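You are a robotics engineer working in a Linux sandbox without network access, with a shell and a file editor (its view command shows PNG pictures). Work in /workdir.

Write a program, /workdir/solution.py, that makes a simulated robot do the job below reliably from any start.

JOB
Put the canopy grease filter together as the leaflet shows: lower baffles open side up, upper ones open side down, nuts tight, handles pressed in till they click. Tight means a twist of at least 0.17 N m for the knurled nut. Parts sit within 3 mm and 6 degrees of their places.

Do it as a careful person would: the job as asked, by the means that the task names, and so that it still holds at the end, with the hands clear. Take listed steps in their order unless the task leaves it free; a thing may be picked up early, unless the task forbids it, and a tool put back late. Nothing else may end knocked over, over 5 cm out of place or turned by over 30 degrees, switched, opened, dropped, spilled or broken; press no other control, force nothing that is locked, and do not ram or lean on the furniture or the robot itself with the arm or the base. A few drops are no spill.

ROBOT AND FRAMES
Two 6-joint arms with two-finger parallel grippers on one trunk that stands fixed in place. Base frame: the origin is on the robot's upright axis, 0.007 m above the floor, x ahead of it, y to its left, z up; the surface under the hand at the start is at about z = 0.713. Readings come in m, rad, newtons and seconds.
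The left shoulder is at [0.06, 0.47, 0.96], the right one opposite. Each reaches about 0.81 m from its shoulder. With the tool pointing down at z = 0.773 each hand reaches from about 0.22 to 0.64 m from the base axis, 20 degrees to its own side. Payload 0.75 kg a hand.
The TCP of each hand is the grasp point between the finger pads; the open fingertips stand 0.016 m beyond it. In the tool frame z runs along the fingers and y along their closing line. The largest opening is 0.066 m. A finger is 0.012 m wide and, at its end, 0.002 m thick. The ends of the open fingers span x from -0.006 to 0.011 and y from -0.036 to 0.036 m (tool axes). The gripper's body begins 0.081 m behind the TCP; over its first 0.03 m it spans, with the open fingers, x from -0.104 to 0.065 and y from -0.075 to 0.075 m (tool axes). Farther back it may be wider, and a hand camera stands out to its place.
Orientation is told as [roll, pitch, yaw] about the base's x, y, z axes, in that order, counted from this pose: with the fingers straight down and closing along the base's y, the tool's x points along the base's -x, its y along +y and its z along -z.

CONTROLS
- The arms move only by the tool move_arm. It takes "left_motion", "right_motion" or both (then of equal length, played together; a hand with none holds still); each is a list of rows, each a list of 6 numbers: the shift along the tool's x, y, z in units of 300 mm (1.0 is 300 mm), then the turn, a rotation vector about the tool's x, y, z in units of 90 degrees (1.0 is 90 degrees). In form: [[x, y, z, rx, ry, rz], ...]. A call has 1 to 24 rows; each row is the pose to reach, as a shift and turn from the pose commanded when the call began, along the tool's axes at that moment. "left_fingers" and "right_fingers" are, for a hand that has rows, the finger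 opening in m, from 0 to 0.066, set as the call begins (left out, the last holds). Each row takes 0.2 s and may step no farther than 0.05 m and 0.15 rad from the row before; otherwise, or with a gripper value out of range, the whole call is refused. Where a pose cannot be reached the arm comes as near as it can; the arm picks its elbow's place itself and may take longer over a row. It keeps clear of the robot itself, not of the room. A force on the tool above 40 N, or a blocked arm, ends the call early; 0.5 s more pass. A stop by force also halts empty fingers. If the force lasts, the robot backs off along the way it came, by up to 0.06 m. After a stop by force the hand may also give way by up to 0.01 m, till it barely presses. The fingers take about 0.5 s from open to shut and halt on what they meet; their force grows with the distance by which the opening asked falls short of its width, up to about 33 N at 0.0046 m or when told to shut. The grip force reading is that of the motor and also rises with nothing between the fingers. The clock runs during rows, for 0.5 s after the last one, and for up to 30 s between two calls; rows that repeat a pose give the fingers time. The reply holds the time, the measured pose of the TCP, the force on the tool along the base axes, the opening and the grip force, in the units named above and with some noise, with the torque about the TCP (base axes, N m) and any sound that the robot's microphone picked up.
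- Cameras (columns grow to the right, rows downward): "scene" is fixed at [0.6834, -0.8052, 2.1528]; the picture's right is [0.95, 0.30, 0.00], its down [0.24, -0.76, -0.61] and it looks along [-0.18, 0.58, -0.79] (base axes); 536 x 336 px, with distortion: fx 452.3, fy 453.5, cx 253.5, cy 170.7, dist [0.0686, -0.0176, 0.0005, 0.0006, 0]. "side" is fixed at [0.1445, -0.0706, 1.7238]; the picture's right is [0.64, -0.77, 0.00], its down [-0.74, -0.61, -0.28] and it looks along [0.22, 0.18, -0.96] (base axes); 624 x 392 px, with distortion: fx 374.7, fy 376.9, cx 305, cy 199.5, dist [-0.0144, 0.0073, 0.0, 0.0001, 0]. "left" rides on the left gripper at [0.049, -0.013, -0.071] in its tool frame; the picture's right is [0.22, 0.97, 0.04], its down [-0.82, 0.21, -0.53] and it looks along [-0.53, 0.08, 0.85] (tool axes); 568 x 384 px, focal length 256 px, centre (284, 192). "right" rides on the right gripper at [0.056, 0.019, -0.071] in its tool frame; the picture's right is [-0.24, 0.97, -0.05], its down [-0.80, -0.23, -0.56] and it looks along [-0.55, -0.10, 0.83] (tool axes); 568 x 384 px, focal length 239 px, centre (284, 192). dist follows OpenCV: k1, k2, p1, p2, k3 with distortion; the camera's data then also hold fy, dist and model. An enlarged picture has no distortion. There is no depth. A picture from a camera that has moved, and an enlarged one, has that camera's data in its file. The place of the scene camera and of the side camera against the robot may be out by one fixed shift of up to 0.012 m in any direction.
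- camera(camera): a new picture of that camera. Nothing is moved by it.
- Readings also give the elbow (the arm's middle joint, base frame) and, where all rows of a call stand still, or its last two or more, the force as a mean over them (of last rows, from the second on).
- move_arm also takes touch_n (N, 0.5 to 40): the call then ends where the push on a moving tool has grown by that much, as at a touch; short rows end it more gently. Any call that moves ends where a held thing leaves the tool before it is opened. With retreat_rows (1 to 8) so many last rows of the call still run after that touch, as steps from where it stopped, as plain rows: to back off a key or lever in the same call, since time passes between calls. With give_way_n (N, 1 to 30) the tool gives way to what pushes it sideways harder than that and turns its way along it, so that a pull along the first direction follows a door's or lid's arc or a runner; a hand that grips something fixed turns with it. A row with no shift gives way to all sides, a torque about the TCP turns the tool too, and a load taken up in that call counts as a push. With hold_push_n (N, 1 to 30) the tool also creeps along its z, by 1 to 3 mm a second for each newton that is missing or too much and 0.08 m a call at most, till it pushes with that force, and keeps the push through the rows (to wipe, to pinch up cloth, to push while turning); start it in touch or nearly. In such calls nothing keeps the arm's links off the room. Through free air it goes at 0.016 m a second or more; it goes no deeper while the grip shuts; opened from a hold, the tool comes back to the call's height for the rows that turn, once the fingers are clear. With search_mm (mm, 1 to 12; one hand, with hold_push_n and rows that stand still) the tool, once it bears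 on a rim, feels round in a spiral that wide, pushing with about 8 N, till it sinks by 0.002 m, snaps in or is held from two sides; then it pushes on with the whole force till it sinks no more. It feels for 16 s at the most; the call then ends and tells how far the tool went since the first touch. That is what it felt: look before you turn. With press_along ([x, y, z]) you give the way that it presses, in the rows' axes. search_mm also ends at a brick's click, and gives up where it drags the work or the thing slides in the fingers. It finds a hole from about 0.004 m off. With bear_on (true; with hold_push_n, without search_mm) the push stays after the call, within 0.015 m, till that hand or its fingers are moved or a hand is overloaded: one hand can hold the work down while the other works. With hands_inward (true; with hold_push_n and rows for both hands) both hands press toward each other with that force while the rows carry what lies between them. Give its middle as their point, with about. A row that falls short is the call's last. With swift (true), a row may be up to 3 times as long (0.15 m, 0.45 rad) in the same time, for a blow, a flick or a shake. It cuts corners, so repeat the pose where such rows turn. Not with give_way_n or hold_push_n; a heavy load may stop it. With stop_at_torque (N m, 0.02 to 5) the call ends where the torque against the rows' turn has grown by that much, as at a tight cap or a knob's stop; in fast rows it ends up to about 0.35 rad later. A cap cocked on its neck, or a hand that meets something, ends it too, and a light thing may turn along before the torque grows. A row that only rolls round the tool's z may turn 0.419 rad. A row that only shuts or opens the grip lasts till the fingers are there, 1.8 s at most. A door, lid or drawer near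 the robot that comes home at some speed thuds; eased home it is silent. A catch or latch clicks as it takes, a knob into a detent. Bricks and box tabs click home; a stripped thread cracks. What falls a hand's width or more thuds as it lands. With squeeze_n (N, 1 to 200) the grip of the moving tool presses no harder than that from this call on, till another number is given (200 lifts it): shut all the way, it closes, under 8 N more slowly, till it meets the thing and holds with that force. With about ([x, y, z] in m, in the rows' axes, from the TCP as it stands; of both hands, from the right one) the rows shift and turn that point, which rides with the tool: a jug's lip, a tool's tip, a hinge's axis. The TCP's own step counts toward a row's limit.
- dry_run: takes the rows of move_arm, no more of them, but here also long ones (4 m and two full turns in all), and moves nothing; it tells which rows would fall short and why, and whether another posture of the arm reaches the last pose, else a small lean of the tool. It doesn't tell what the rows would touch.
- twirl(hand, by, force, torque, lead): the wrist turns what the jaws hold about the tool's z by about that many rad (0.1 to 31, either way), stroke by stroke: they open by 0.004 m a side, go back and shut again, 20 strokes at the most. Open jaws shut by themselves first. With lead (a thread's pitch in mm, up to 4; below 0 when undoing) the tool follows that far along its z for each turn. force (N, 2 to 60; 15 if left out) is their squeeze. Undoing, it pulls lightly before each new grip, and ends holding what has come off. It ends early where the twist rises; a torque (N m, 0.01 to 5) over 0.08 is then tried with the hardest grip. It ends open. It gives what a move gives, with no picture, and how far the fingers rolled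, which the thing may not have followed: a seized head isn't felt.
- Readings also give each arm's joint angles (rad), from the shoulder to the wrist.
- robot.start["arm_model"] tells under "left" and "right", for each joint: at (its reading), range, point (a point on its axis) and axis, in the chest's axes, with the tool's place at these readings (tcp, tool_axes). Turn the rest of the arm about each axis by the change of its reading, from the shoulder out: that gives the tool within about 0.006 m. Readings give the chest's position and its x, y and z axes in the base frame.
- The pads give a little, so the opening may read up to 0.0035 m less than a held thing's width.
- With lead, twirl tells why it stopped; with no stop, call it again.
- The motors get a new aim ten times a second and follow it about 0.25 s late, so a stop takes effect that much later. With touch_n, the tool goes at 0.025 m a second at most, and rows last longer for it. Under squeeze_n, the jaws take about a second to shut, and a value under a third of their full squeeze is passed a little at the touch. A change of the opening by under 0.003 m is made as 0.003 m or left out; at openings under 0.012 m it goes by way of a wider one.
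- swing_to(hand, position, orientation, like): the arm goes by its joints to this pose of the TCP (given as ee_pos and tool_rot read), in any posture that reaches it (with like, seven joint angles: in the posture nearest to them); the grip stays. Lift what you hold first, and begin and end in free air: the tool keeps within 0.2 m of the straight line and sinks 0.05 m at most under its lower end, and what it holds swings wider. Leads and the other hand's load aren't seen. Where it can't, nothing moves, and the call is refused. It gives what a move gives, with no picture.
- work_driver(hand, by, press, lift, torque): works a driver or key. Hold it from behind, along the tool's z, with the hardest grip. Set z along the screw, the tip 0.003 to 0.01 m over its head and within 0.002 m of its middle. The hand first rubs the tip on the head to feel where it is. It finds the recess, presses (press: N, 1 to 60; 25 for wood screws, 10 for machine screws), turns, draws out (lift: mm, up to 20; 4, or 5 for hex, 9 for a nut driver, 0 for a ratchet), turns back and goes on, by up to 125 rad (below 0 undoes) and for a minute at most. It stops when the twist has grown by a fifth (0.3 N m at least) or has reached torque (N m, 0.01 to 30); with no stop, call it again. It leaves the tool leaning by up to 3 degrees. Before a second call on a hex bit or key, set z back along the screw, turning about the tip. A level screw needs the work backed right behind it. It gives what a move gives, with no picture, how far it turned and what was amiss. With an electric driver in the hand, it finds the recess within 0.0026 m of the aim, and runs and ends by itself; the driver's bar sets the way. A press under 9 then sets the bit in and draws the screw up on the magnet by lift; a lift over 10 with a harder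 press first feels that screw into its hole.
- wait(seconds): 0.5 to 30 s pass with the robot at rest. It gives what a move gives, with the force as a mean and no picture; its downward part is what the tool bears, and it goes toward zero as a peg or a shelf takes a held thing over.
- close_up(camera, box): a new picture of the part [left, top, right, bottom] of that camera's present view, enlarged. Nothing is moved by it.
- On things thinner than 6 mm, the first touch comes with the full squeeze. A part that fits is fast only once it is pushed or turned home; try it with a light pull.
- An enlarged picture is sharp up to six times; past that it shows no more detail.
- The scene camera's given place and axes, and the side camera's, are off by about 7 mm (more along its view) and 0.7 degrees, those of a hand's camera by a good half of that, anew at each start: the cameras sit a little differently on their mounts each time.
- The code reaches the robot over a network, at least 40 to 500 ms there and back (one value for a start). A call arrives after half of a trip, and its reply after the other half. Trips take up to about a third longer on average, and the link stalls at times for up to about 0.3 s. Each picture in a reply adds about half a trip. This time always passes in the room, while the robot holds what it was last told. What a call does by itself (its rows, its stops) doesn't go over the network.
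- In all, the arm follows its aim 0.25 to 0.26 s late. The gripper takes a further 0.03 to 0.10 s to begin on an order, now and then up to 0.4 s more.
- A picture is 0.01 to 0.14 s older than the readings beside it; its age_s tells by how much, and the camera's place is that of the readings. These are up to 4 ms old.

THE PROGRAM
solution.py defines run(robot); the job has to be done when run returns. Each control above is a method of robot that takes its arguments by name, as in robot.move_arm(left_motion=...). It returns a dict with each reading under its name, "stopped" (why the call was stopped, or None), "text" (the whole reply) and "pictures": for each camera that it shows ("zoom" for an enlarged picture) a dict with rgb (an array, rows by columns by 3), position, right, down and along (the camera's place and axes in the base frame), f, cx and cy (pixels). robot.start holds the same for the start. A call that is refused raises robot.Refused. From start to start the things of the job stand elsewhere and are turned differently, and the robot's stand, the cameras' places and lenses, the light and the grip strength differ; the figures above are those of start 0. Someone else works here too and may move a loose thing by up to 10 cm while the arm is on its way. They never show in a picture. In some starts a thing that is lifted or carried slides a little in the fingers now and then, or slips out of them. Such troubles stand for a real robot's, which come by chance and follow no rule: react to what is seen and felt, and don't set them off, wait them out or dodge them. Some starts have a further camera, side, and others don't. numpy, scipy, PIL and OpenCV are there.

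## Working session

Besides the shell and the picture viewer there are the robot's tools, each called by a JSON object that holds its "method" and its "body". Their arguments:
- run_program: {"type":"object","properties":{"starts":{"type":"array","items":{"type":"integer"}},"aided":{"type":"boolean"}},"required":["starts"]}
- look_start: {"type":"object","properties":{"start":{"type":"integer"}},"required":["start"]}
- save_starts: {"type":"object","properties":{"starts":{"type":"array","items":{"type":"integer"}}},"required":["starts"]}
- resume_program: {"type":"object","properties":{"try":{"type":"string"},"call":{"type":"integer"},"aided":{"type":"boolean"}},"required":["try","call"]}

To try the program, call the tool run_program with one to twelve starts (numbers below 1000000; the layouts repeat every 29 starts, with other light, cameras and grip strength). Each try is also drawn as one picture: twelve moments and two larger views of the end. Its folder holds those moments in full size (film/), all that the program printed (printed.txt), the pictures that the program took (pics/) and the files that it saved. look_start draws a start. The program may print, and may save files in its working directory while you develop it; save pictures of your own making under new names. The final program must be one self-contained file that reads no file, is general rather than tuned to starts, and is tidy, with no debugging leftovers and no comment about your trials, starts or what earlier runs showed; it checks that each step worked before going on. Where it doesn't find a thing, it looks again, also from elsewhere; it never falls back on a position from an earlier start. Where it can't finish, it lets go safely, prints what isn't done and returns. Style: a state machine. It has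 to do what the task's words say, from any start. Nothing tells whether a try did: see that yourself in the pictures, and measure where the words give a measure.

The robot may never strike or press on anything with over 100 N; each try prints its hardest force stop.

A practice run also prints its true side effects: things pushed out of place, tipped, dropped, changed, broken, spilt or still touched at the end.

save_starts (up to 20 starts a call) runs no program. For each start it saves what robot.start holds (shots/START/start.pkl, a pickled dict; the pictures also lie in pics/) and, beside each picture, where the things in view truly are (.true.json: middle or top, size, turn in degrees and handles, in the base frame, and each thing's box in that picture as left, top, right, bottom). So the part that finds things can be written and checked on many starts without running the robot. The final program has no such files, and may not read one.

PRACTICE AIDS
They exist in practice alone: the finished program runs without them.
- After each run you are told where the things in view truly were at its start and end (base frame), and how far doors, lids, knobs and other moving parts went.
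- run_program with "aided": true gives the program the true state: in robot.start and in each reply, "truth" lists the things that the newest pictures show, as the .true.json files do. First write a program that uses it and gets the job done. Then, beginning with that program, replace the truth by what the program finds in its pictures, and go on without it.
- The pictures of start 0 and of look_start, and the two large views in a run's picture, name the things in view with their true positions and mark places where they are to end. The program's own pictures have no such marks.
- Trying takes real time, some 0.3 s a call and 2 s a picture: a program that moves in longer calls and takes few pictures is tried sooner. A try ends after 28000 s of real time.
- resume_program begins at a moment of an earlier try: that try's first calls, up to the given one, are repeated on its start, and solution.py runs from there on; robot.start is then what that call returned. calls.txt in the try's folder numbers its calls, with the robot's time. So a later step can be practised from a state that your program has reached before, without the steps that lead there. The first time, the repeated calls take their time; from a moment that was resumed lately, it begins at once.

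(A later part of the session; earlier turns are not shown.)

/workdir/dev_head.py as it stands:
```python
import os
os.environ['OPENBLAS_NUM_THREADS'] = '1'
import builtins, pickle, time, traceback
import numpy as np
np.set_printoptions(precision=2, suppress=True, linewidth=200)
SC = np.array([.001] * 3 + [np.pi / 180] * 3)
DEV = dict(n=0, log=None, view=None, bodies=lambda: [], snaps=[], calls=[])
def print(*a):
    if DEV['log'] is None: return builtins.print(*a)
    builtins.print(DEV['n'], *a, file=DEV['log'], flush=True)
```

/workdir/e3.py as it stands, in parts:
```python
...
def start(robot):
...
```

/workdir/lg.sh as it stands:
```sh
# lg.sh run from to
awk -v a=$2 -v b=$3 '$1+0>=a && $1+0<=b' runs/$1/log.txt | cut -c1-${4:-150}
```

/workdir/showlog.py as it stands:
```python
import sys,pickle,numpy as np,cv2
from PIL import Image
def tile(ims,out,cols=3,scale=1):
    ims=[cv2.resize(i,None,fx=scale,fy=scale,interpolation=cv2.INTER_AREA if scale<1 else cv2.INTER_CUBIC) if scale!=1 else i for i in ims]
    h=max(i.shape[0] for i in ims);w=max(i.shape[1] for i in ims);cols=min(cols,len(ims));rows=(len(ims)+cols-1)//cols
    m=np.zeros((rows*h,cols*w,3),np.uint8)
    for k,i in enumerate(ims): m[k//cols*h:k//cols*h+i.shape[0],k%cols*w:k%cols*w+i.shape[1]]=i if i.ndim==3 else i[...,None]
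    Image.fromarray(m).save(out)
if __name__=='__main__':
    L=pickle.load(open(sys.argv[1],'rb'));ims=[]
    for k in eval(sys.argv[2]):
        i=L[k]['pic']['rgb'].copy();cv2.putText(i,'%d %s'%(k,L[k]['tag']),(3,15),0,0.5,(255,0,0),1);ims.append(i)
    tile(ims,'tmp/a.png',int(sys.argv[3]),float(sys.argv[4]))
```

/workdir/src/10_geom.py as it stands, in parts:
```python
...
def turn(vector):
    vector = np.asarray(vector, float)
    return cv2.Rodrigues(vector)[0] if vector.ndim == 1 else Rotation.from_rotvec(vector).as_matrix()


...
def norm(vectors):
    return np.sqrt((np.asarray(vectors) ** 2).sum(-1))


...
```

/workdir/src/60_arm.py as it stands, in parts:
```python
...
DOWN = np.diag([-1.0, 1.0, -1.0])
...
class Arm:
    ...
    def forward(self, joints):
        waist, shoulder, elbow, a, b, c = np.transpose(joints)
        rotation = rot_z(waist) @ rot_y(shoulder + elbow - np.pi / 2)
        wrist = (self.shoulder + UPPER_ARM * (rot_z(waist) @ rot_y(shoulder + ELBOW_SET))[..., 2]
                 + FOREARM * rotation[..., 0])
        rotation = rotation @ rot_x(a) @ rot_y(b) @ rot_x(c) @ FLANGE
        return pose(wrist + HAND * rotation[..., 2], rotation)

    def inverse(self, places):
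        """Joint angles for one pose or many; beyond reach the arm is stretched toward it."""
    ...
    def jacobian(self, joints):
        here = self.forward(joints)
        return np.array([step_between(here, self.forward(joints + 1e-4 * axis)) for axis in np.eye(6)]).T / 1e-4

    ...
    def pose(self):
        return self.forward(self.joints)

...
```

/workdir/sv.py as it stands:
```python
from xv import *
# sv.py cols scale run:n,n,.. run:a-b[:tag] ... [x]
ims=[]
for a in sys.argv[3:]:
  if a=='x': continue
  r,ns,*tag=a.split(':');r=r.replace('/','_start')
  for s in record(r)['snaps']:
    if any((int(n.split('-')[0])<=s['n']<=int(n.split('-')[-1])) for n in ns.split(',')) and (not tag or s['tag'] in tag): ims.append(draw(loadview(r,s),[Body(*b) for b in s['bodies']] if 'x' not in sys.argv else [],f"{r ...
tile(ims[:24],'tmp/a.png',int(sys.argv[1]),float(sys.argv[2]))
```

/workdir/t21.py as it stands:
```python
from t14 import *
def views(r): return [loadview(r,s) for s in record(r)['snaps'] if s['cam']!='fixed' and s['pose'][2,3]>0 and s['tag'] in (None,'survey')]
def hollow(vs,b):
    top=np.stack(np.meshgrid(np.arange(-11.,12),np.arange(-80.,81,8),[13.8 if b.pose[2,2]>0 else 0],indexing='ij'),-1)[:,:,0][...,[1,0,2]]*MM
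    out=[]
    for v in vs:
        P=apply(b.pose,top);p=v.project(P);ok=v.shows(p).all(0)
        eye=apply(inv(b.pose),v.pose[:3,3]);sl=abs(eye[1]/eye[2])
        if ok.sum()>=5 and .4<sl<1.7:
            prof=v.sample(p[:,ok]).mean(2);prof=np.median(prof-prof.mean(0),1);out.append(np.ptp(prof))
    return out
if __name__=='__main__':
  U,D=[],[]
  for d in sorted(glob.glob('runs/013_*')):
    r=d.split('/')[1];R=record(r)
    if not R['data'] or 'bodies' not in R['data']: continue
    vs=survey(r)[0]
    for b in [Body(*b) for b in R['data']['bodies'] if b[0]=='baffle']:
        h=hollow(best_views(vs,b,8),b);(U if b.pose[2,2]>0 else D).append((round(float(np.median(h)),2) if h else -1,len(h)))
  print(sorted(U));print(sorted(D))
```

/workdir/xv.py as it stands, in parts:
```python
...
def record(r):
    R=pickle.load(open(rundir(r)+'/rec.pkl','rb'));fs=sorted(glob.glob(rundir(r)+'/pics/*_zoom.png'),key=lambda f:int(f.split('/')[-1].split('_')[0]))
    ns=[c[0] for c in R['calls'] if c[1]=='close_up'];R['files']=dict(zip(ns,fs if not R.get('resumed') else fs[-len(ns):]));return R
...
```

View /workdir/tmp/a.png

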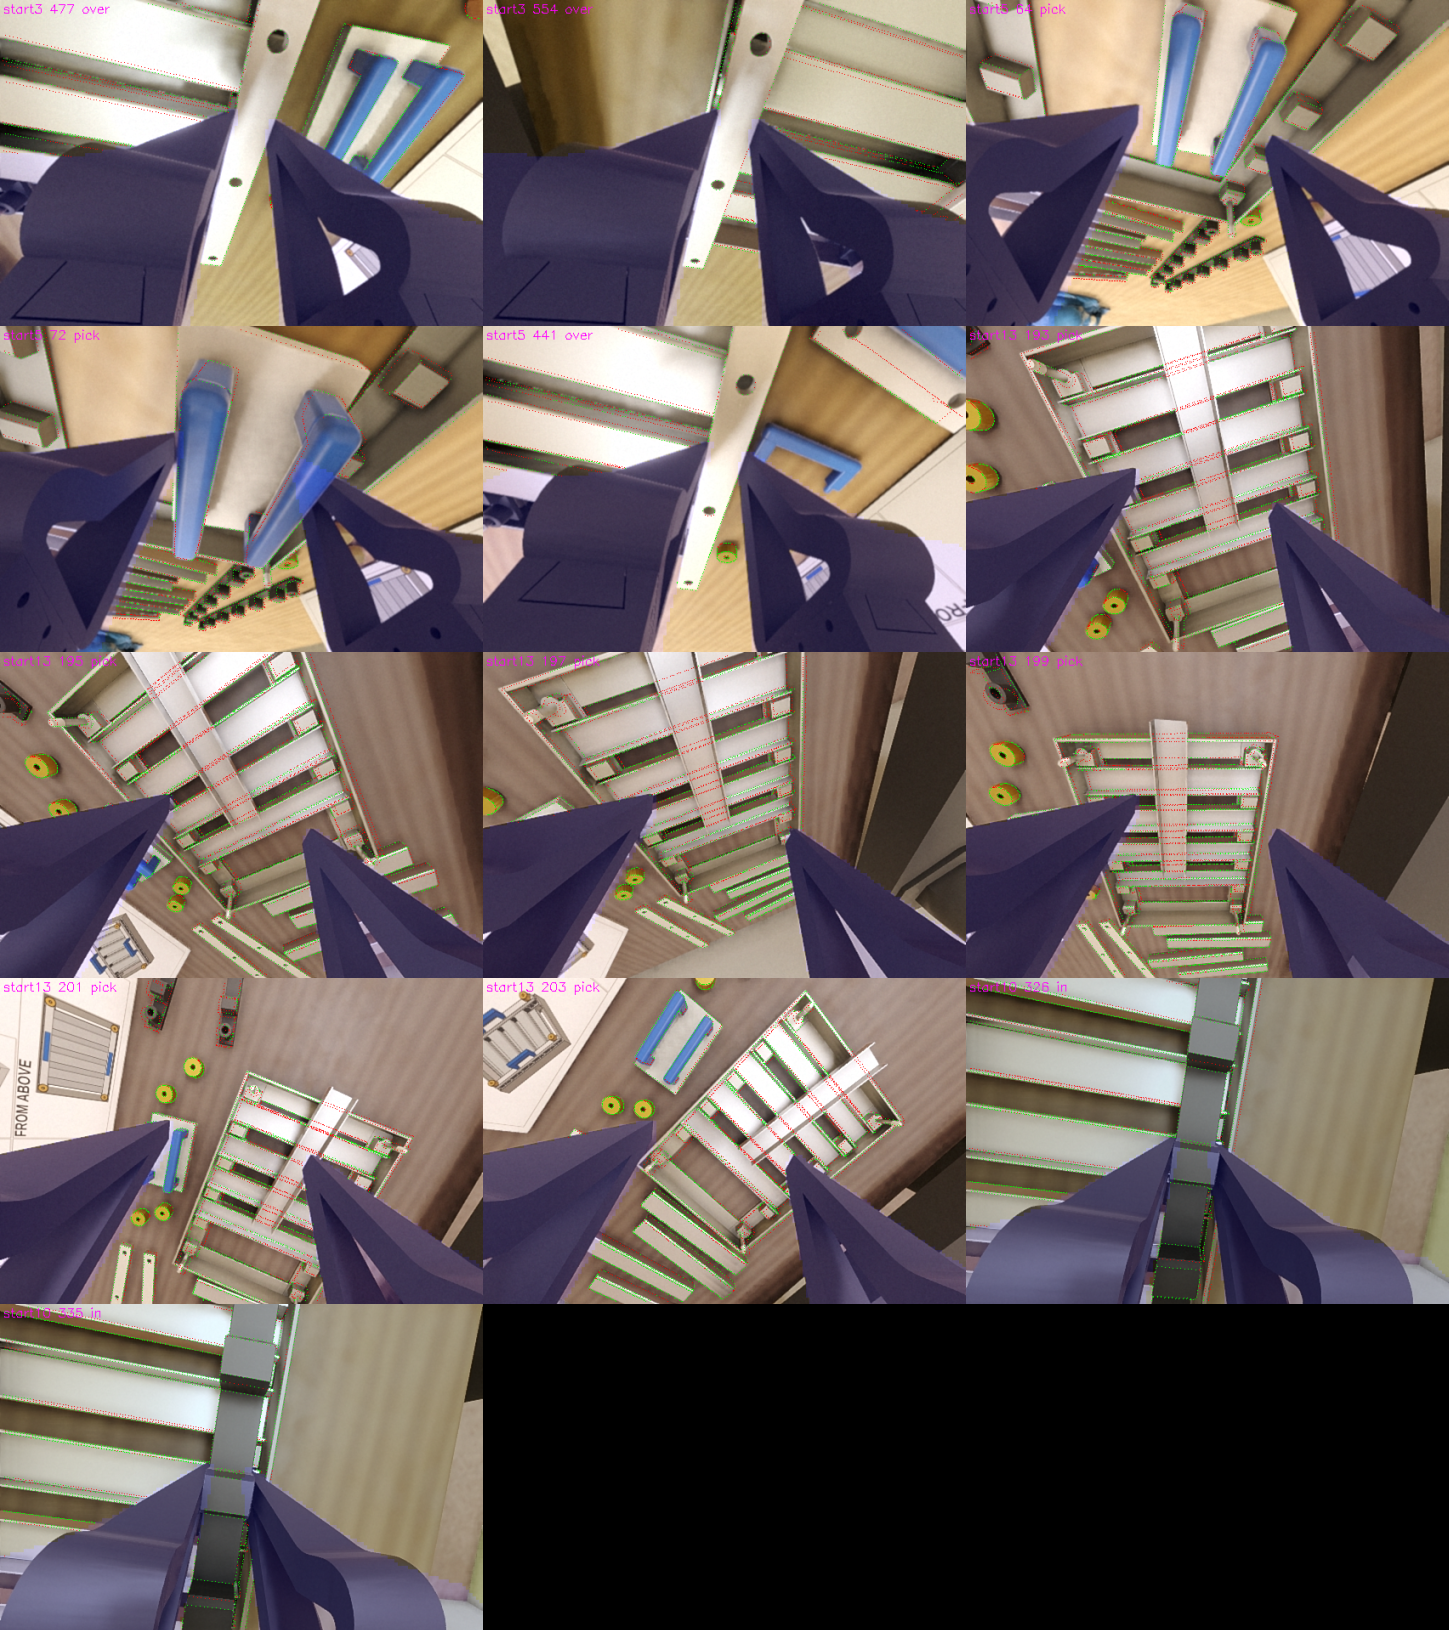

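```bash
cd /workdir && sh lg.sh 015_start5 55 82; cat > t22.py <<'EOF'
from xv import *
def told(r,n): return pose(r[n+'_ee_pos'],Rotation.from_euler('xyz',r[n+'_tool_rot']).as_matrix()@DOWN)
def mkarm(n):
    a=Arm.__new__(Arm);a.shoulder=np.array([.06,.47 if n=='left' else -.47,.96]);return a
def track(run,n='left'):
    R=record(run);a=mkarm(n);cmd=None;out=[]
    for k,name,kw,r in R['calls']:
        if name=='move_arm' and n+'_motion' in kw:
            row=np.array(kw[n+'_motion'][-1])
            if cmd is None: continue
            cmd=cmd@pose(row[:3]*.3,turn(row[3:]*np.pi/2))
            if r['stopped']: cmd=told(r,n);continue
            q=a.inverse(told(r,n));tau=a.jacobian(q).T@np.r_[r[n+'_ft_force'],r[n+'_wrist_torque']]
            out.append(np.r_[k,q-a.inverse(cmd),tau,r[n+'_ft_force'],q])
        elif cmd is None and n+'_ee_pos' in r: cmd=told(r,n)
    return np.array(out)
if __name__=='__main__':
  for run in ('015_start10','015_start3','015_start5'):
    o=track(run);o=o[o[:,0]<340]
    print(run,'K',np.array([np.polyfit(o[:,1+j],o[:,7+j],1)[0] for j in range(6)]),'corr',np.array([np.corrcoef(o[:,1+j],o[:,7+j])[0,1] for j in range(6)]),'maxF',np.percentile(norm(o[:,13:16]),[50,90,99]))
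    for r in o[np.argsort(-norm(o[:,13:16]))[:4]]: print(int(r[0]),r[1:7]*1e3,r[7:13],r[13:16],r[18].round(2))
EOF
python t22.py; sed -i 's/np.median(h)/np.min(h)/' t21.py; python t21.py | cut -c1-700; python - <<'EOF'
from xv import *
fs=sorted(glob.glob('runs/015_start5/film/*'));print(fs[:3])
tile([cv2.imread(f)[...,::-1] for f in fs[1:4]+fs[-3:-2] if f.endswith(('png','jpg'))],'tmp/a.png',2,1)
EOF
```

```text
62 comb 0.78 0.76 | 0.29
62 block 0.76 | 0.49
62 handle 0.67 0.62 | 0.48
62 strip 0.83 0.76 | 0.35
62 baffle 0.79 0.78 0.75 0.75 0.74 0.74 0.73 0.72 0.71 | 0.43
62 nut 0.83 0.82 0.80 0.78 |
62 bounds [(array([0.5 , 0.64]), -5), (array([0.71, 0.17]), -95)]
62 == clear block 0.05555555555555555
64 confirm block 0.85 [-0.18 -0.58  0.59  0.   -0.02 -0.14]
70 take left block room 11.7 (0, array([0.21, 1.64])) (2, array([1.12, 1.75])) w 59.49999999999999 27.9 [ 0.27  0.02 -2.15 -0.19 -0.08 -0.13]
72 load [0.63 0.57] 123 [-0.45 -0.14  0.15  0.   -0.24 -0.03]
72 spot 96 1.83 [0.64 0.29]
79 == fetch lower baffles 0.93 left [0.45 0.  ] [0.  0.  3.8] [ 0.17 -0.   -0.98]
82 confirm baffle 0.73 [ 0.47 -1.88  1.03 -0.59 -0.05 -0.15]
015_start10 K [  2.32  50.36 102.66   4.16  48.84  -0.09] corr [ 0.03  0.54  0.53  0.18  0.26 -0.02] maxF [ 6.41 13.87 33.96]
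318 [ 17.07 -46.34 -13.73  26.06  31.51 -23.58] [ 0.55 -9.16  1.28  0.09  3.26 -0.04] [-12.8  14.3  33.1] 2.12
325 [ 10.62 -50.54 -19.2   24.21  28.35 -18.66] [-0.48 -9.86 -0.85 -0.32  2.87  0.12] [-10.3   9.2  31.5] 2.1
334 [ 12.08 -48.9  -20.39  37.28  26.77 -39.06] [-0.4  -9.36 -0.35 -0.39  2.81 -0.08] [-10.8   9.2  30.5] 2.12
304 [ 12.44 -49.46 -22.72   9.5   19.41 -13.96] [ -0.09 -10.06  -2.69  -0.6    1.7   -0.01] [-6.5  6.3 30.2] 2.1
015_start3 K [ 47.39  63.17 154.44   3.87  75.29   1.59] corr [0.36 0.56 0.6  0.21 0.37 0.23] maxF [ 7.57 14.12 35.08]
336 [  3.76 -54.81  -2.27  17.77  26.51  -8.7 ] [ -0.15 -10.19  -0.49  -0.01   2.92   0.07] [-8.5 10.6 37.4] 2.13
322 [ -1.01 -51.72  -1.55  28.54  23.81 -25.99] [-0.38 -8.69  0.07 -0.19  2.46 -0.03] [-9.1 10.1 33.1] 2.2
278 [  4.54 -52.43  -8.87   8.6   27.36  -6.61] [  0.69 -12.53  -2.31   0.33   3.5   -0.06] [-10.4   9.   31.8] 1.45
259 [  3.35 -40.96  -8.32   7.28  33.66   3.6 ] [ -0.17 -12.11  -2.69   0.32   3.22   0.11] [-8.7  6.  30.7] 1.44
015_start5 K [ 5.89 13.72 10.19 -0.08  2.43 -0.02] corr [ 0.12  0.17  0.19 -0.02  0.07 -0.03] maxF [ 7.29 16.11 20.04]
271 [-17.27 -63.91  58.49  41.08 -98.23 -51.06] [  0.28 -10.4   -2.53  -0.03   2.32  -0.07] [-7.3  6.6 28.7] 1.76
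104 [ -14.81    8.6   108.6    78.03 -103.55  -67.85] [-1.39 -1.38 -3.99  0.07 -3.63  0.02] [  9.  -17.6  -3.9] 0.73
76 [  2.09 -25.78 -23.34   4.61  13.07  -5.01] [  0.8  -12.41  -7.76   0.58  -1.77  -0.02] [ 8.  -1.3 18.3] 0.82
109 [-18.44 -18.98  86.35  80.34 -88.42 -73.18] [ 0.99  1.81  4.18 -0.07  3.55  0.06] [-9.4 17.3  3.5] 0.73
[(-1, 0), (-1, 0), (-1, 0), (0.11, 3), (0.13, 1), (0.13, 4), (0.14, 3), (0.15, 3), (0.16, 3), (0.16, 4), (0.17, 1), (0.17, 2), (0.17, 5), (0.18, 2), (0.18, 3), (0.18, 4), (0.18, 5), (0.19, 4), (0.19, 6), (0.2, 1), (0.2, 3), (0.2, 3), (0.21, 1), (0.21, 1), (0.21, 3), (0.22, 2), (0.22, 3), (0.22, 4), (0.22, 4), (0.22, 5), (0.23, 1), (0.24, 3), (0.24, 3), (0.24, 4), (0.25, 2), (0.27, 4), (0.28, 3), (0.28, 5), (0.29, 1), (0.29, 4), (0.29, 4), (0.3, 3), (0.3, 4), (0.32, 3), (0.34, 4), (0.35, 1), (0.36, 2), (0.36, 3), (0.39, 1), (0.42, 2), (0.42, 2), (0.44, 4), (0.45, 2)]
[(-1, 0), (-1, 0), (-1, 0), (-1, 0), (-1, 0), (-1, 0), (-1, 0), (-1, 0), (-1, 0), (-1, 0), (-1, 0), (0.01, 1), (0.01, 1), (0.01, 1), (0.01, 1), (0.01, 2), (0.01, 2), (0.01, 2), (0.01, 4), (0.01, 4), (0.01, 4), (0.01, 4), (0.01, 5), (0.01, 6), (0.02, 1), (0.02, 1), (0.02, 2), (0.02, 2), (0.02, 2), (0.02, 2), (0.02, 2), (0.02, 2), (0.02, 3), (0.03, 3), (0.03, 3), (0.03, 4), (0.03, 6), (0.04, 1), (0.04, 1), (0.04, 2), (0.04, 4), (0.06, 1), (0.08, 3), (0.12, 5), (0.19, 2), (0.29, 3)]
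['runs/015_start5/film/00_0s.png', 'runs/015_start5/film/01_29s.png', 'runs/015_start5/film/02_75s.png']
```

View /workdir/tmp/a.png

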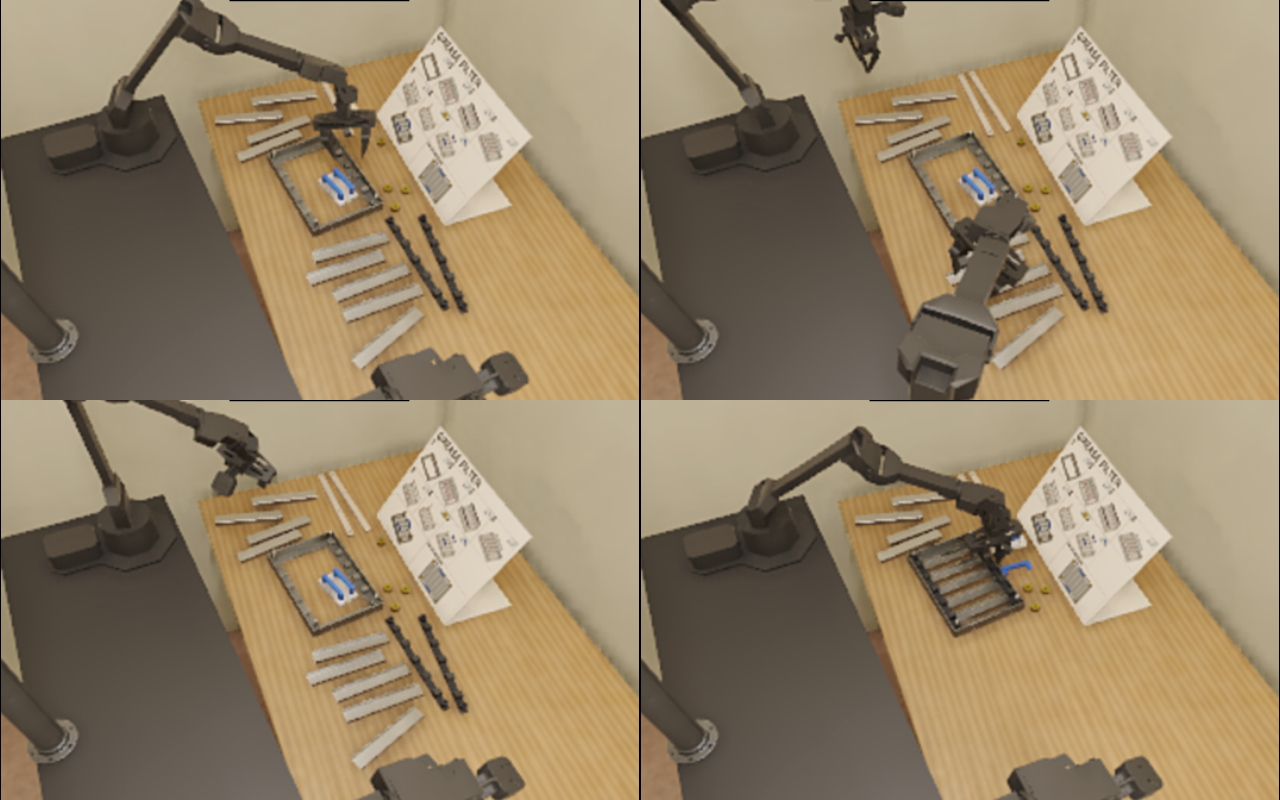

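```bash
cd /workdir && python - <<'EOF'
from t22 import *
D=[]
for run in ('015_start10','015_start3','015_start7','015_start0'):
    o=track(run);d=np.diff(o,axis=0);D.append(d[np.abs(d[:,16:22]).max(1)<.15])
d=np.concatenate(D)
for j in range(6):
    m=np.abs(d[:,7+j])>np.percentile(np.abs(d[:,7+j]),96)
    print(j,round(float(np.median(d[m,7+j]/d[m,1+j]))),np.abs(d[m,7+j]).mean().round(2),np.corrcoef(d[m,1+j],d[m,7+j])[0,1].round(2))
R=record('015_start5')
for k,name,kw,r in R['calls'][69:81]:
    if 'left_ee_pos' in r: print(k,len(kw.get('left_motion',[])),np.array(r['left_ee_pos'])*1e3,r['left_ft_force'],r['left_grip_width'])
print(R['calls'][75][3]['text'][-300:])
import collections
c=collections.Counter()
for s in (0,3,5,7,10,13):
  for k,name,kw,r in record('015_start%d'%s)['calls']:
    for key in r: c[key]+=1
print(c)
EOF
python sv.py 4 0.6 015/5:82-140:over,pick
```

```text
0 241 1.16 0.59
1 189 9.28 0.97
2 481 6.17 0.83
3 47 0.42 -0.1
4 430 4.62 0.68
5 11 0.15 0.32
70 1 [499.9 174.5 746.7] [4.1, -3.9, -0.2] 0.0595
71 4 [498.3 177.2 774.7] [6.0, -3.9, -4.8] 0.0595
73 14 [640.9 287.3 760.5] [-5.6, 2.3, 5.3] 0.0595
74 2 [642.3 287.1 760.1] [-16.3, 6.1, 6.7] 0.0595
75 4 [645.2 286.3 754.9] [-13.2, 4.8, 9.2] 0.0595
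76 2 [646.6 286.  754.4] [8.0, -1.3, 18.3] 0.0595
77 2 [646.6 285.8 754.4] [5.1, -1.0, 18.6] 0.0595
78 2 [645.9 285.9 754.5] [-1.5, -0.1, -0.4] 0.0659
79 3 [633.4 288.  758.8] [10.3, -4.2, -4.3] 0.0659
80 24 [439.5  16.  787.7] [-9.5, 11.2, 1.3] 0.0659
81 3 [431.1   4.  768.3] [-9.6, 12.9, 1.0] 0.0659
orce: 0.0
right_joint angles: [-0.021, -0.307, 0.0, 2.105, 0.003, 1.388, -0.056]
right_elbow: [0.026, -0.4689, 1.264]
left joints allow a turn about the tool's z of: [3.142, -2.793]
chest position: [-0.0006, -0.0001, 0.96]
chest axes: [[1.0, 0.0, 0.0005], [0.0, 1.0, 0.0001], [-0.0005, -0.0001, 1.0]]
Counter({'stopped': 2740, 'text': 2740, 't': 2038, 'left_ee_pos': 2038, 'left_tool_rot': 2038, 'left_ft_force': 2038, 'left_wrist_torque': 2038, 'left_grip_width': 2038, 'left_grip_force': 2038, 'left_joint angles': 2038, 'left_elbow': 2038, 'right_ee_pos': 2038, 'right_tool_rot': 2038, 'right_ft_force': 2038, 'right_wrist_torque': 2038, 'right_grip_width': 2038, 'right_grip_force': 2038, 'right_joint angles': 2038, 'right_elbow': 2038, 'chest position': 2038, 'chest axes': 2038, "left joints allow a turn about the tool's z of": 1526, '1.00 times; it has an f, cx and cy of its own': 684, "right joints allow a turn about the tool's z of": 512, 'left_mean force': 402, 'right_mean force': 402, 'stops so far': 204, '2.00 times; it has an f, cx and cy of its own': 12, '2.22 times; it has an f, cx and cy of its own': 1, '1.96 times; it has an f, cx and cy of its own': 1, 'stopped in row 10 (left hand)': 1, 'stopped in row 7 (left hand)': 1, 'stopped in row 2 (left hand)': 1, '1.76 times; it has an f, cx and cy of its own': 1, 'left hand out of reach, approached as far as the arm can': 1, '1.68 times; it has an f, cx and cy of its own': 1, 'stopped in row 4 (left hand)': 1, '1.80 times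; it has an f, cx and cy of its own': 1, 'stopped in row 5 (right hand)': 1, '1.88 times; it has an f, cx and cy of its own': 1, 'stopped in row 17 (left hand)': 1})Traceback (most recent call last):
  File "/workdir/sv.py", line 9, in <module>
    tile(ims[:24],'tmp/a.png',int(sys.argv[1]),float(sys.argv[2]))
    ~~~~^^^^^^^^^^^^^^^^^^^^^^^^^^^^^^^^^^^^^^^^^^^^^^^^^^^^^^^^^^
  File "/workdir/showlog.py", line 5, in tile
    h=max(i.shape[0] for i in ims);w=max(i.shape[1] for i in ims);cols=min(cols,len(ims));rows=(len(ims)+cols-1)//cols
ValueError: max() iterable argument is empty
```

View /workdir/tmp/a.png

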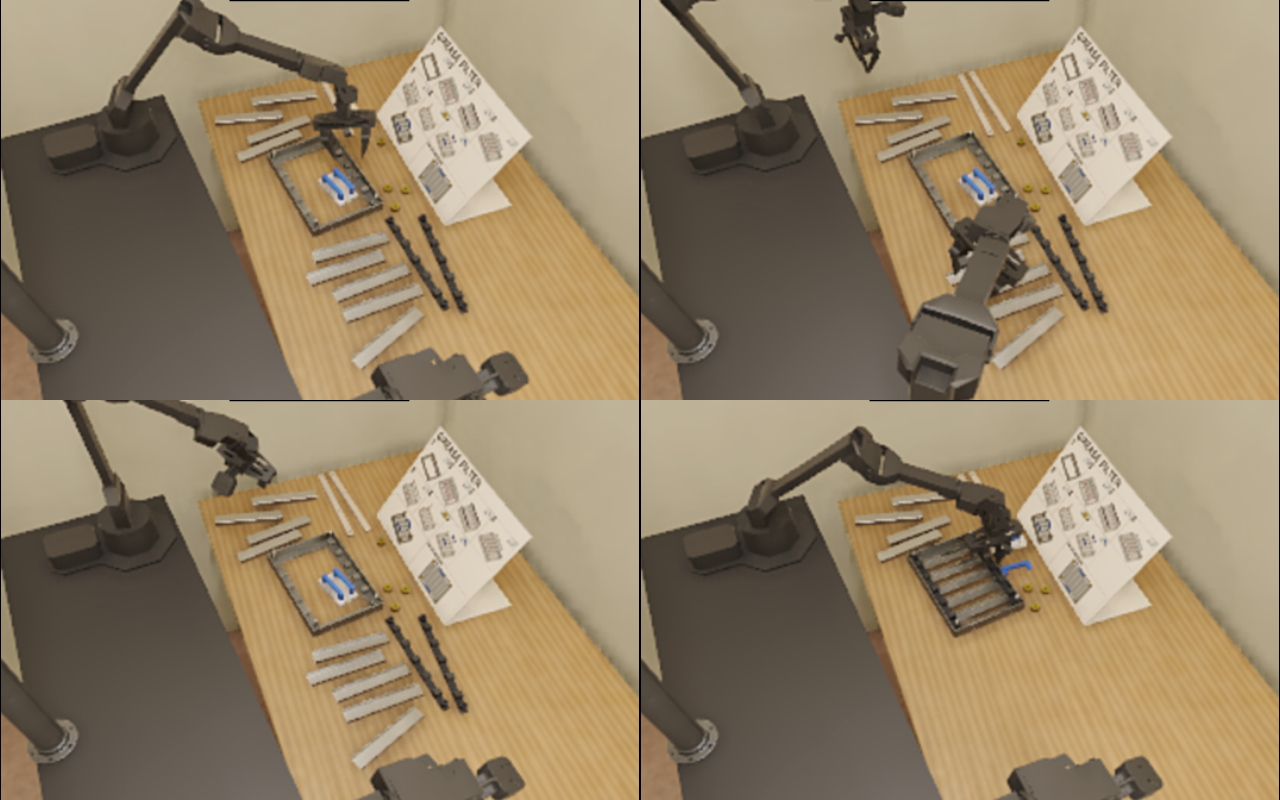

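```bash
cd /workdir && python - <<'EOF'
from t22 import *
R=record('015_start5');o=track('015_start5')
for k,name,kw,r in R['calls'][70:81]:
    if 'left_ee_pos' in r: print(k,np.array(kw['left_motion'][-1])*[300,300,300,90,90,90],o[o[:,0]==k][0][1:7]*1e3,np.array(r['left_joint angles'])[[1,3,5]],r['text'].split('\n')[0][:150])
for s in (0,3,5,7,10,13):
  for k,name,kw,r in record('015_start%d'%s)['calls']:
    if 'out of reach' in r['text']: print(s,k,r['text'][:300])
print([(s['n'],s['tag']) for s in R['snaps']][28:45])
EOF
```

```text
71 [ -7.81   1.82 -36.13  -0.3   -0.24   0.04] [-2.18 39.2  -0.25  5.27 -2.06 -1.92] [0.78 1.36 0.91] t: 132.6
73 [ 98.84 152.54  27.71 -11.76   1.94 -69.57] [-1.6  -9.91 -6.13 -8.8  11.39  3.54] [1.06 0.84 1.07] t: 136.4
74 [-1.93 -2.62  0.42 -0.07 -0.47  0.24] [  1.51 -14.29   3.93  -4.93   5.44   0.37] [1.06 0.84 1.06] t: 137.4
75 [ 1.31 -0.13 11.22  0.02 -0.13  0.  ] [  0.96 -18.24  -8.86  -2.82  17.75  -0.69] [1.08 0.82 1.06] t: 138.9
76 [ 7.48 -1.09  8.64  0.29  1.11  0.18] [  2.09 -25.78 -23.34   4.61  13.07  -5.01] [1.08 0.82 1.04] t: 140.0
77 [ 4.4  -0.72  4.18  0.03  0.82  0.07] [  3.2  -32.58 -24.91   6.67   5.23  -2.15] [1.08 0.83 1.04] t: 141.1
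78 [0. 0. 0. 0. 0. 0.] [  3.91 -31.96 -27.22   3.35  11.55   0.25] [1.08 0.83 1.05] t: 143.1
79 [-15.82  -0.91 -52.69   0.26  -1.96  -0.05] [   0.77  -16.37  115.68    5.71 -120.5    -8.87] [1.   0.96 0.98] t: 144.6
80 [ 141.9  -304.15  -38.16    2.      1.22  169.34] [ -13.56  -46.36  122.71   58.75 -113.71  -58.56] [0.95 0.96 1.08] t: 150.2
81 [-12.14  10.24  16.02   0.25  -0.13   7.21] [ -15.4   -32.32  102.57   64.75 -103.24  -60.75] [1.02 0.91 1.09] t: 151.5
5 78 t: 143.1
left_ee_pos: [0.6459, 0.2859, 0.7545]
left_tool_rot: [0.0, -0.192, -0.18]
left_ft_force: [-1.5, -0.1, -0.4]
left_mean force: [0.37, -0.12, 0.69]
left_wrist_torque: [0.04, -0.07, 0.0]
left_grip_width: 0.0659
left_grip_force: 0.1
left_joint angles: [0.312, 1.08, 0.0, 0.826, -0.03, 1.047, 0.14
[(58, None), (60, None), (62, None), (64, 'pick'), (72, 'pick'), (82, 'pick'), (90, 'pick'), (92, 'over'), (96, 'in'), (101, 'pick'), (113, 'pick'), (115, 'over'), (120, 'in'), (122, 'over'), (125, 'in'), (127, 'over'), (134, 'in')]
```

```bash
cd /workdir && python - <<'EOF'
from t22 import *
R=record('015_start5')
print([l for l in R['calls'][77][3]['text'].split('\n') if 'reach' in l])
print([(k,v) for k,v in record('015_start3')['calls'][400][3].items() if 'stops' in k])
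EOF
sed -i "s/(not tag or s\['tag'\] in tag)/(not tag or s['tag'] in tag[0].split(','))/" sv.py; python sv.py 2 0.9 015/5:441,461,443-452 x
```

```text
["left hand out of reach, approached as far as the arm can: row 1 (row 1: the arm can't take that pose from this posture; short by 0.0 m and 0.07 rad)"]
[('stops so far', '1, the hardest at 46 N')]
```

View /workdir/tmp/a.png

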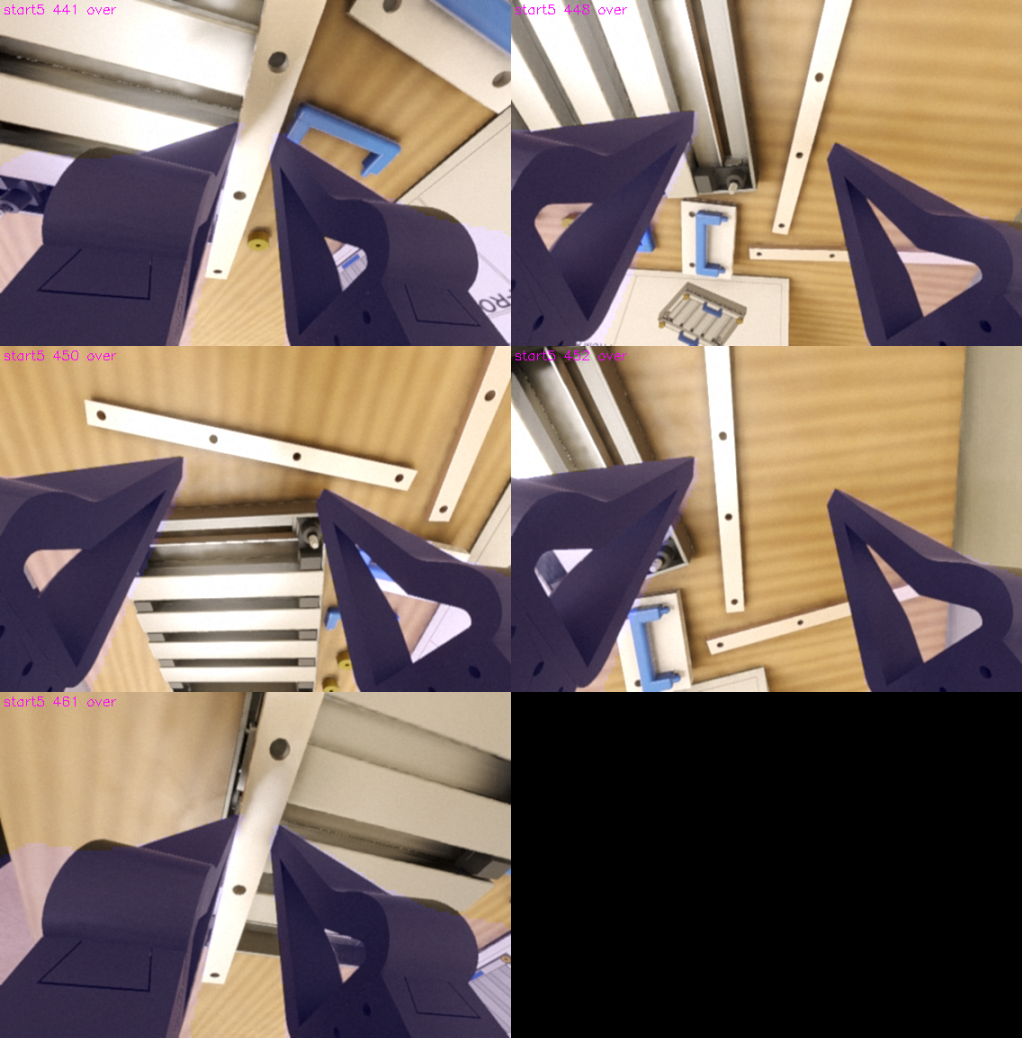

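```bash
cd /workdir && python - <<'EOF'
from t22 import *
R=record('015_start5')
for i in (76,77,78):
    c=R['calls'][i];print(c[0],np.array(c[2]['left_motion'])[:,:3]*300,c[2].get('left_fingers'),c[3]['stopped'],[l for l in c[3]['text'].split('\n') if not l.startswith(('right','chest','left_g','left_w','left_el'))])
s=pickle.load(open(glob.glob('shots/*/start.pkl')[0],'rb'));m=s['arm_model']['left'];print([j['range'] for j in m['joints']] if 'joints' in m else m)
EOF
```

```text
77 [[ 4.4  -0.72  4.18]
 [ 4.4  -0.72  4.18]] None None ['t: 141.1', 'left_ee_pos: [0.6466, 0.2858, 0.7544]', 'left_tool_rot: [0.002, -0.197, -0.18]', 'left_ft_force: [5.1, -1.0, 18.6]', 'left_joint angles: [0.312, 1.08, 0.0, 0.826, -0.031, 1.042, 0.147]', "left joints allow a turn about the tool's z of: [3.142, -2.793]"]
78 [[0. 0. 0.]
 [0. 0. 0.]] 0.066 None ['t: 143.1', 'left_ee_pos: [0.6459, 0.2859, 0.7545]', 'left_tool_rot: [0.0, -0.192, -0.18]', 'left_ft_force: [-1.5, -0.1, -0.4]', 'left_mean force: [0.37, -0.12, 0.69]', 'left_joint angles: [0.312, 1.08, 0.0, 0.826, -0.03, 1.047, 0.145]', "left hand out of reach, approached as far as the arm can: row 1 (row 1: the arm can't take that pose from this posture; short by 0.0 m and 0.07 rad)", "left joints allow a turn about the tool's z of: [3.142, -2.793]"]
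79 [[ -9.98  -0.71 -27.45]
 [-11.84  -0.69 -39.14]
 [-15.82  -0.91 -52.69]] None None ['t: 144.6', 'left_ee_pos: [0.6334, 0.288, 0.7588]', 'left_tool_rot: [-0.002, -0.2, -0.178]', 'left_ft_force: [10.3, -4.2, -4.3]', 'left_joint angles: [0.316, 1.005, 0.0, 0.962, -0.031, 0.976, 0.152]', "left joints allow a turn about the tool's z of: [3.142, -2.793]"]
{'at': [0.23719, 0.03944, 0.0, 1.89403, 0.00122, 1.21946, 0.23597], 'range': [[-3.05433, 3.05433], [-1.81514, 1.22173], [0.0, 0.0], [0.03491, 3.10669], [-3.05433, 3.05433], [-1.8326, 2.19911], [-3.05433, 3.05433]], 'point': [[0.06, 0.47, -0.048], [0.06, 0.47, 0.0], [0.06, 0.47, 0.0], [0.1294, 0.4532, 0.2974], [0.3111, 0.4093, 0.2265], [0.402, 0.3874, 0.191], [0.4008, 0.3875, 0.0862]], 'axis': [[0.0, 0.0, -1.0], [0.2349, 0.972, 0.0], [0.0, 0.0, 0.0], [0.2349, 0.972, 0.0], [-0.9088, 0.2196, 0.3548], [0.2345, 0.9721, -0.0011], [0.0112, -0.0016, 0.9999]], 'slides': [False, False, False, False, False, False, False], 'tcp': [0.3998, 0.3877, -0.0088], 'tool_axes': [[-0.9999, -0.0001, 0.0104], [-0.0001, 1.0, 0.0016], [-0.0104, 0.0016, -0.9999]]}
```

```bash
cd /workdir && python - <<'EOF'
from t22 import *
for s in (0,3,5,7,10,13):
  R=record('015_start%d'%s);C=[c for c in R['calls'] if c[1]=='move_arm']
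  print(s,'max shoulder',max(c[3]['left_joint angles'][1] for c in C),max(c[3]['right_joint angles'][1] for c in C))
  for n in ('left','right'):
    o=track('015_start%d'%s,n);a=mkarm(n)
    e=np.array([(a.forward(r[16:22])-a.forward(r[16:22]-r[1:7]))[:3,3] for r in o])*1e3
    j=np.flatnonzero((norm(np.diff(e,axis=0))>28))
    print('  jumps',n,[(int(o[k+1,0]),e[k+1].round().tolist(),o[k+1,15]) for k in j][:4])
  for p,c in zip(C,C[1:]):
    if c[2].get('left_fingers',0)>0 and len(c[2]['left_motion'])==2 and p[3]['left_ft_force'][2]>9: print('   open',c[0],p[3]['left_ft_force'],c[3]['left_ft_force'],(np.array(c[3]['left_ee_pos'])-p[3]['left_ee_pos'])*1e3)
EOF
```

```text
0 max shoulder 1.101 1.171
  jumps left [(96, [5.0, -1.0, 6.0], np.float64(1.9)), (114, [2.0, -1.0, 5.0], np.float64(3.3)), (150, [4.0, -2.0, 6.0], np.float64(2.6)), (183, [5.0, 0.0, 4.0], np.float64(2.3))]
  jumps right [(274, [5.0, -2.0, 16.0], np.float64(13.6)), (285, [-5.0, 1.0, 4.0], np.float64(-3.5))]
   open 338 [-8.0, 5.0, 9.9] [-5.4, 3.2, 4.5] [-0.2  1.  -2.8]
3 max shoulder 1.101 1.059
  jumps left [(71, [3.0, -2.0, 5.0], np.float64(1.9)), (89, [5.0, -1.0, 5.0], np.float64(2.8)), (124, [4.0, -3.0, 6.0], np.float64(2.7)), (197, [1.0, 8.0, -26.0], np.float64(-4.7))]
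  jumps right []
   open 391 [-11.6, 9.8, 9.4] [1.9, -2.2, -0.2] [0.1 0.1 0. ]
   open 480 [-9.0, 1.2, 10.7] [1.1, -0.2, 0.1] [-0.1 -0.2  0. ]
   open 560 [1.1, -0.5, 14.9] [2.3, 0.0, -0.7] [ 0.  -0.3  0. ]
5 max shoulder 1.155 1.173
  jumps left [(73, [1.0, -3.0, 8.0], np.float64(5.3)), (79, [-7.0, 3.0, -23.0], np.float64(-4.3)), (89, [-6.0, 8.0, -35.0], np.float64(-4.3)), (91, [-4.0, -1.0, -3.0], np.float64(2.3))]
  jumps right [(29, [4.0, -5.0, 4.0], np.float64(1.5)), (181, [3.0, -13.0, -24.0], np.float64(-2.6)), (221, [-2.0, -12.0, -18.0], np.float64(-5.7))]
   open 78 [5.1, -1.0, 18.6] [-1.5, -0.1, -0.4] [-0.7  0.1  0.1]
7 max shoulder 1.145 1.161
  jumps left [(77, [-0.0, -4.0, 6.0], np.float64(3.2)), (87, [1.0, 7.0, -21.0], np.float64(-3.7)), (90, [1.0, 1.0, 2.0], np.float64(2.7)), (95, [-2.0, 5.0, -26.0], np.float64(-6.3))]
  jumps right [(159, [7.0, -4.0, 3.0], np.float64(7.0)), (166, [-2.0, -10.0, -32.0], np.float64(-4.8)), (174, [-1.0, -9.0, -28.0], np.float64(-3.6)), (181, [3.0, -0.0, 6.0], np.float64(2.2))]
   open 334 [-11.2, 0.4, 21.6] [-6.8, -0.1, 18.3] [ 0.8  0.4 -1.9]
10 max shoulder 1.169 1.122
  jumps left [(77, [3.0, -1.0, 5.0], np.float64(2.5)), (130, [3.0, -0.0, 6.0], np.float64(2.2)), (171, [3.0, 1.0, 4.0], np.float64(1.9)), (201, [3.0, 1.0, 6.0], np.float64(3.2))]
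  jumps right []
   open 342 [1.8, -2.3, 21.6] [4.5, -6.2, 18.1] [4.3 0.9 0.6]
13 max shoulder 1.122 1.103
  jumps left [(92, [4.0, 1.0, 1.0], np.float64(3.3)), (95, [-2.0, 10.0, -30.0], np.float64(-4.3)), (97, [3.0, 1.0, 4.0], np.float64(2.8)), (128, [3.0, -1.0, 3.0], np.float64(1.8))]
  jumps right []
```

```bash
cd /workdir && python - <<'EOF'
from t22 import *
np.set_printoptions(precision=0)
for s,n,lo,hi in ((7,'left',83,98),(13,'left',91,97),(5,'left',79,91)):
    R=record('015_start%d'%s);o=track('015_start%d'%s,n);a=mkarm(n)
    for r in o[(o[:,0]>=lo)&(o[:,0]<=hi)]:
        c=R['calls'][int(r[0])-1];e=(a.forward(r[16:22])-a.forward(r[16:22]-r[1:7]))[:3,3]*1e3
        print(s,c[0],len(c[2][n+'_motion']),np.array(c[2][n+'_motion'][-1][:3])*300,c[2].get(n+'_fingers'),'e',e,'dq',r[1:7]*1e3,'q',np.array(c[3][n+'_joint angles'])[[1,3,5]]*1e3,'F',r[13:16],'z',c[3][n+'_ee_pos'][2])
EOF
```

```text
7 83 3 [ 13.   0. -47.] None e [ -5.   3. -16.] dq [-4. 34. -1.  1. -1. -0.] q [ 639. 1616.  799.] F [ 1. -2. -5.] z 0.78
7 84 9 [ -6. 203.   4.] 0.066 e [2. 1. 2.] dq [ 3.  1. -9. -4. 10.  7.] q [1033.  894.  939.] F [-5. 11.  3.] z 0.7863
7 86 4 [-16.  -2.  23.] 0.041999999999999996 e [ 3. -2.  6.] dq [  2.   3. -25.  -1.  21.   9.] q [1072.  911.  867.] F [-1.  1.  2.] z 0.7616
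7 87 2 [  9.   9. -16.] None e [  1.   7. -21.] dq [ 3. 39. -9.  4.  6.  5.] q [1072.  935.  843.] F [  6. -13.  -4.] z 0.7541
7 88 2 [ 6.  4. -6.] None e [ -1.   9. -29.] dq [ 2. 47. -4.  3.  6.  3.] q [1070.  930.  850.] F [-0. -1. -5.] z 0.7557
7 89 2 [ 4.  2. -3.] None e [ -1.   8. -28.] dq [ 2. 48. -8.  0.  7.  5.] q [1065.  923.  855.] F [ 2. -2. -3.] z 0.7613
7 90 4 [-18.  -9.  26.] None e [1. 1. 2.] dq [ 2. -5.  2. -0.  5. -0.] q [1073.  918.  833.] F [-4. 10.  3.] z 0.7588
7 91 2 [-5. -4.  7.] None e [ 1. -1.  4.] dq [ 1. -7.  2.  3. -2. -1.] q [1087.  913.  834.] F [-2.  5.  3.] z 0.7519
7 92 2 [-1. -1.  1.] None e [ 1. -1.  5.] dq [ 1. -7.  0.  0. -0.  7.] q [1091.  913.  836.] F [-5. 12.  4.] z 0.7502
7 93 2 [-0. -1.  1.] None e [ 1. -2.  6.] dq [-1. -5. -9. -2.  8.  9.] q [1094.  906.  845.] F [-5. 11.  4.] z 0.7502
7 94 1 [0. 0. 0.] 0.0 e [ 1. -3.  6.] dq [-1. -5. -7.  4.  3.  3.] q [1094.  908.  840.] F [ 1. -2.  4.] z 0.7499
7 95 4 [ 27.   9. -42.] None e [ -2.   5. -26.] dq [-1. 45. -7.  4. -2. -4.] q [1045.  930.  880.] F [  4. -13.  -6.] z 0.7692
7 97 24 [  48. -268.  -60.] None e [ -4.  -1. -15.] dq [ -5.  41. -15.  -3.   8.   7.] q [ 798. 1211. 1536.] F [ 8. -8. -4.] z 0.8158
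7 98 5 [-0. 29. 43.] None e [ 1. -5.  5.] dq [-4. -8. -9. -8.  3.  4.] q [ 738. 1374. 1386.] F [ 2. -0.  2.] z 0.8002
13 91 2 [ 1.  1. -3.] None e [ -1.   9. -26.] dq [ 1. 47. -5. 15.  7. -8.] q [1101.  742. 1316.] F [-0.  2. -4.] z 0.7619
13 92 4 [-1. -5. 34.] None e [4. 1. 1.] dq [ 2.  2. -8. 15.  8. -1.] q [1112.  744. 1279.] F [ 1. -3.  3.] z 0.7557
13 93 2 [ 0. -7. 11.] None e [3. 1. 1.] dq [ 1. -1. -3. 14.  1.  2.] q [1122.  763. 1271.] F [ 1. -2.  2.] z 0.7442
13 94 1 [0. 0. 0.] 0.0 e [3. 1. 1.] dq [ 1. -1. -3. 14.  1.  0.] q [1122.  763. 1271.] F [ 0. -2.  4.] z 0.7441
13 95 4 [  2.   6. -54.] None e [ -2.  10. -30.] dq [ 0. 56. -7. 14. 10.  1.] q [1093.  747. 1346.] F [ 0.  1. -4.] z 0.7663
13 97 11 [ 122. -243.    1.] None e [3. 1. 4.] dq [  1.  -8.  -4.  16.   5. -10.] q [ 394. 2000.  663.] F [ 1. -1.  3.] z 0.7962
5 79 3 [-16.  -1. -53.] None e [ -7.   3. -23.] dq [   1.  -16.  116.    6. -121.   -9.] q [1005.  962.  976.] F [10. -4. -4.] z 0.7588
5 80 24 [ 142. -304.  -38.] 0.066 e [-2.  4. -6.] dq [ -14.  -46.  123.   59. -114.  -59.] q [ 955.  963. 1079.] F [-10.  11.   1.] z 0.7877
5 81 3 [-12.  10.  16.] 0.066 e [-0.  2. -8.] dq [ -15.  -32.  103.   65. -103.  -61.] q [1016.  909. 1086.] F [-10.  13.   1.] z 0.7683
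5 83 4 [-4.  2. 26.] 0.039653701171931774 e [ 1. -2. -3.] dq [-17. -26.  73.  61. -88. -54.] q [1063.  890. 1040.] F [-3. -1.  6.] z 0.7468
5 84 2 [ 13.   0. -17.] None e [-1.  1. -8.] dq [ -18.  -41.  119.   65. -116.  -52.] q [1072.  819. 1117.] F [-10.  14.   2.] z 0.7609
5 85 2 [ 0.  2. -4.] None e [-1.  0. -8.] dq [ -17.  -41.  119.   60. -117.  -48.] q [1077.  794. 1138.] F [-10.  12.   1.] z 0.764
5 86 4 [-2. -0. 17.] None e [-0.  0. -4.] dq [ -15.  -41.  105.   55. -102.  -41.] q [1103.  791. 1115.] F [-6.  6.  3.] z 0.7506
5 87 2 [-1.  0.  1.] None e [ 0.  1. -6.] dq [ -13.  -40.  108.   53. -107.  -39.] q [1107.  791. 1114.] F [-7.  8.  2.] z 0.7484
5 88 1 [0. 0. 0.] 0.0 e [ 1.  1. -6.] dq [ -13.  -40.  106.   53. -106.  -41.] q [1107.  791. 1114.] F [-6.  9.  3.] z 0.7484
5 89 4 [ 12.   4. -51.] None e [ -6.   8. -35.] dq [ -17.   -6.  135.   58. -122.  -46.] q [1075.  775. 1180.] F [ 11. -14.  -4.] z 0.7704
5 91 8 [   4. -171.   -0.] None e [-4. -1. -3.] dq [ -22.  -26.   77.   87. -100.  -96.] q [ 623. 1593.  716.] F [ 1. -2.  2.] z 0.7978
```

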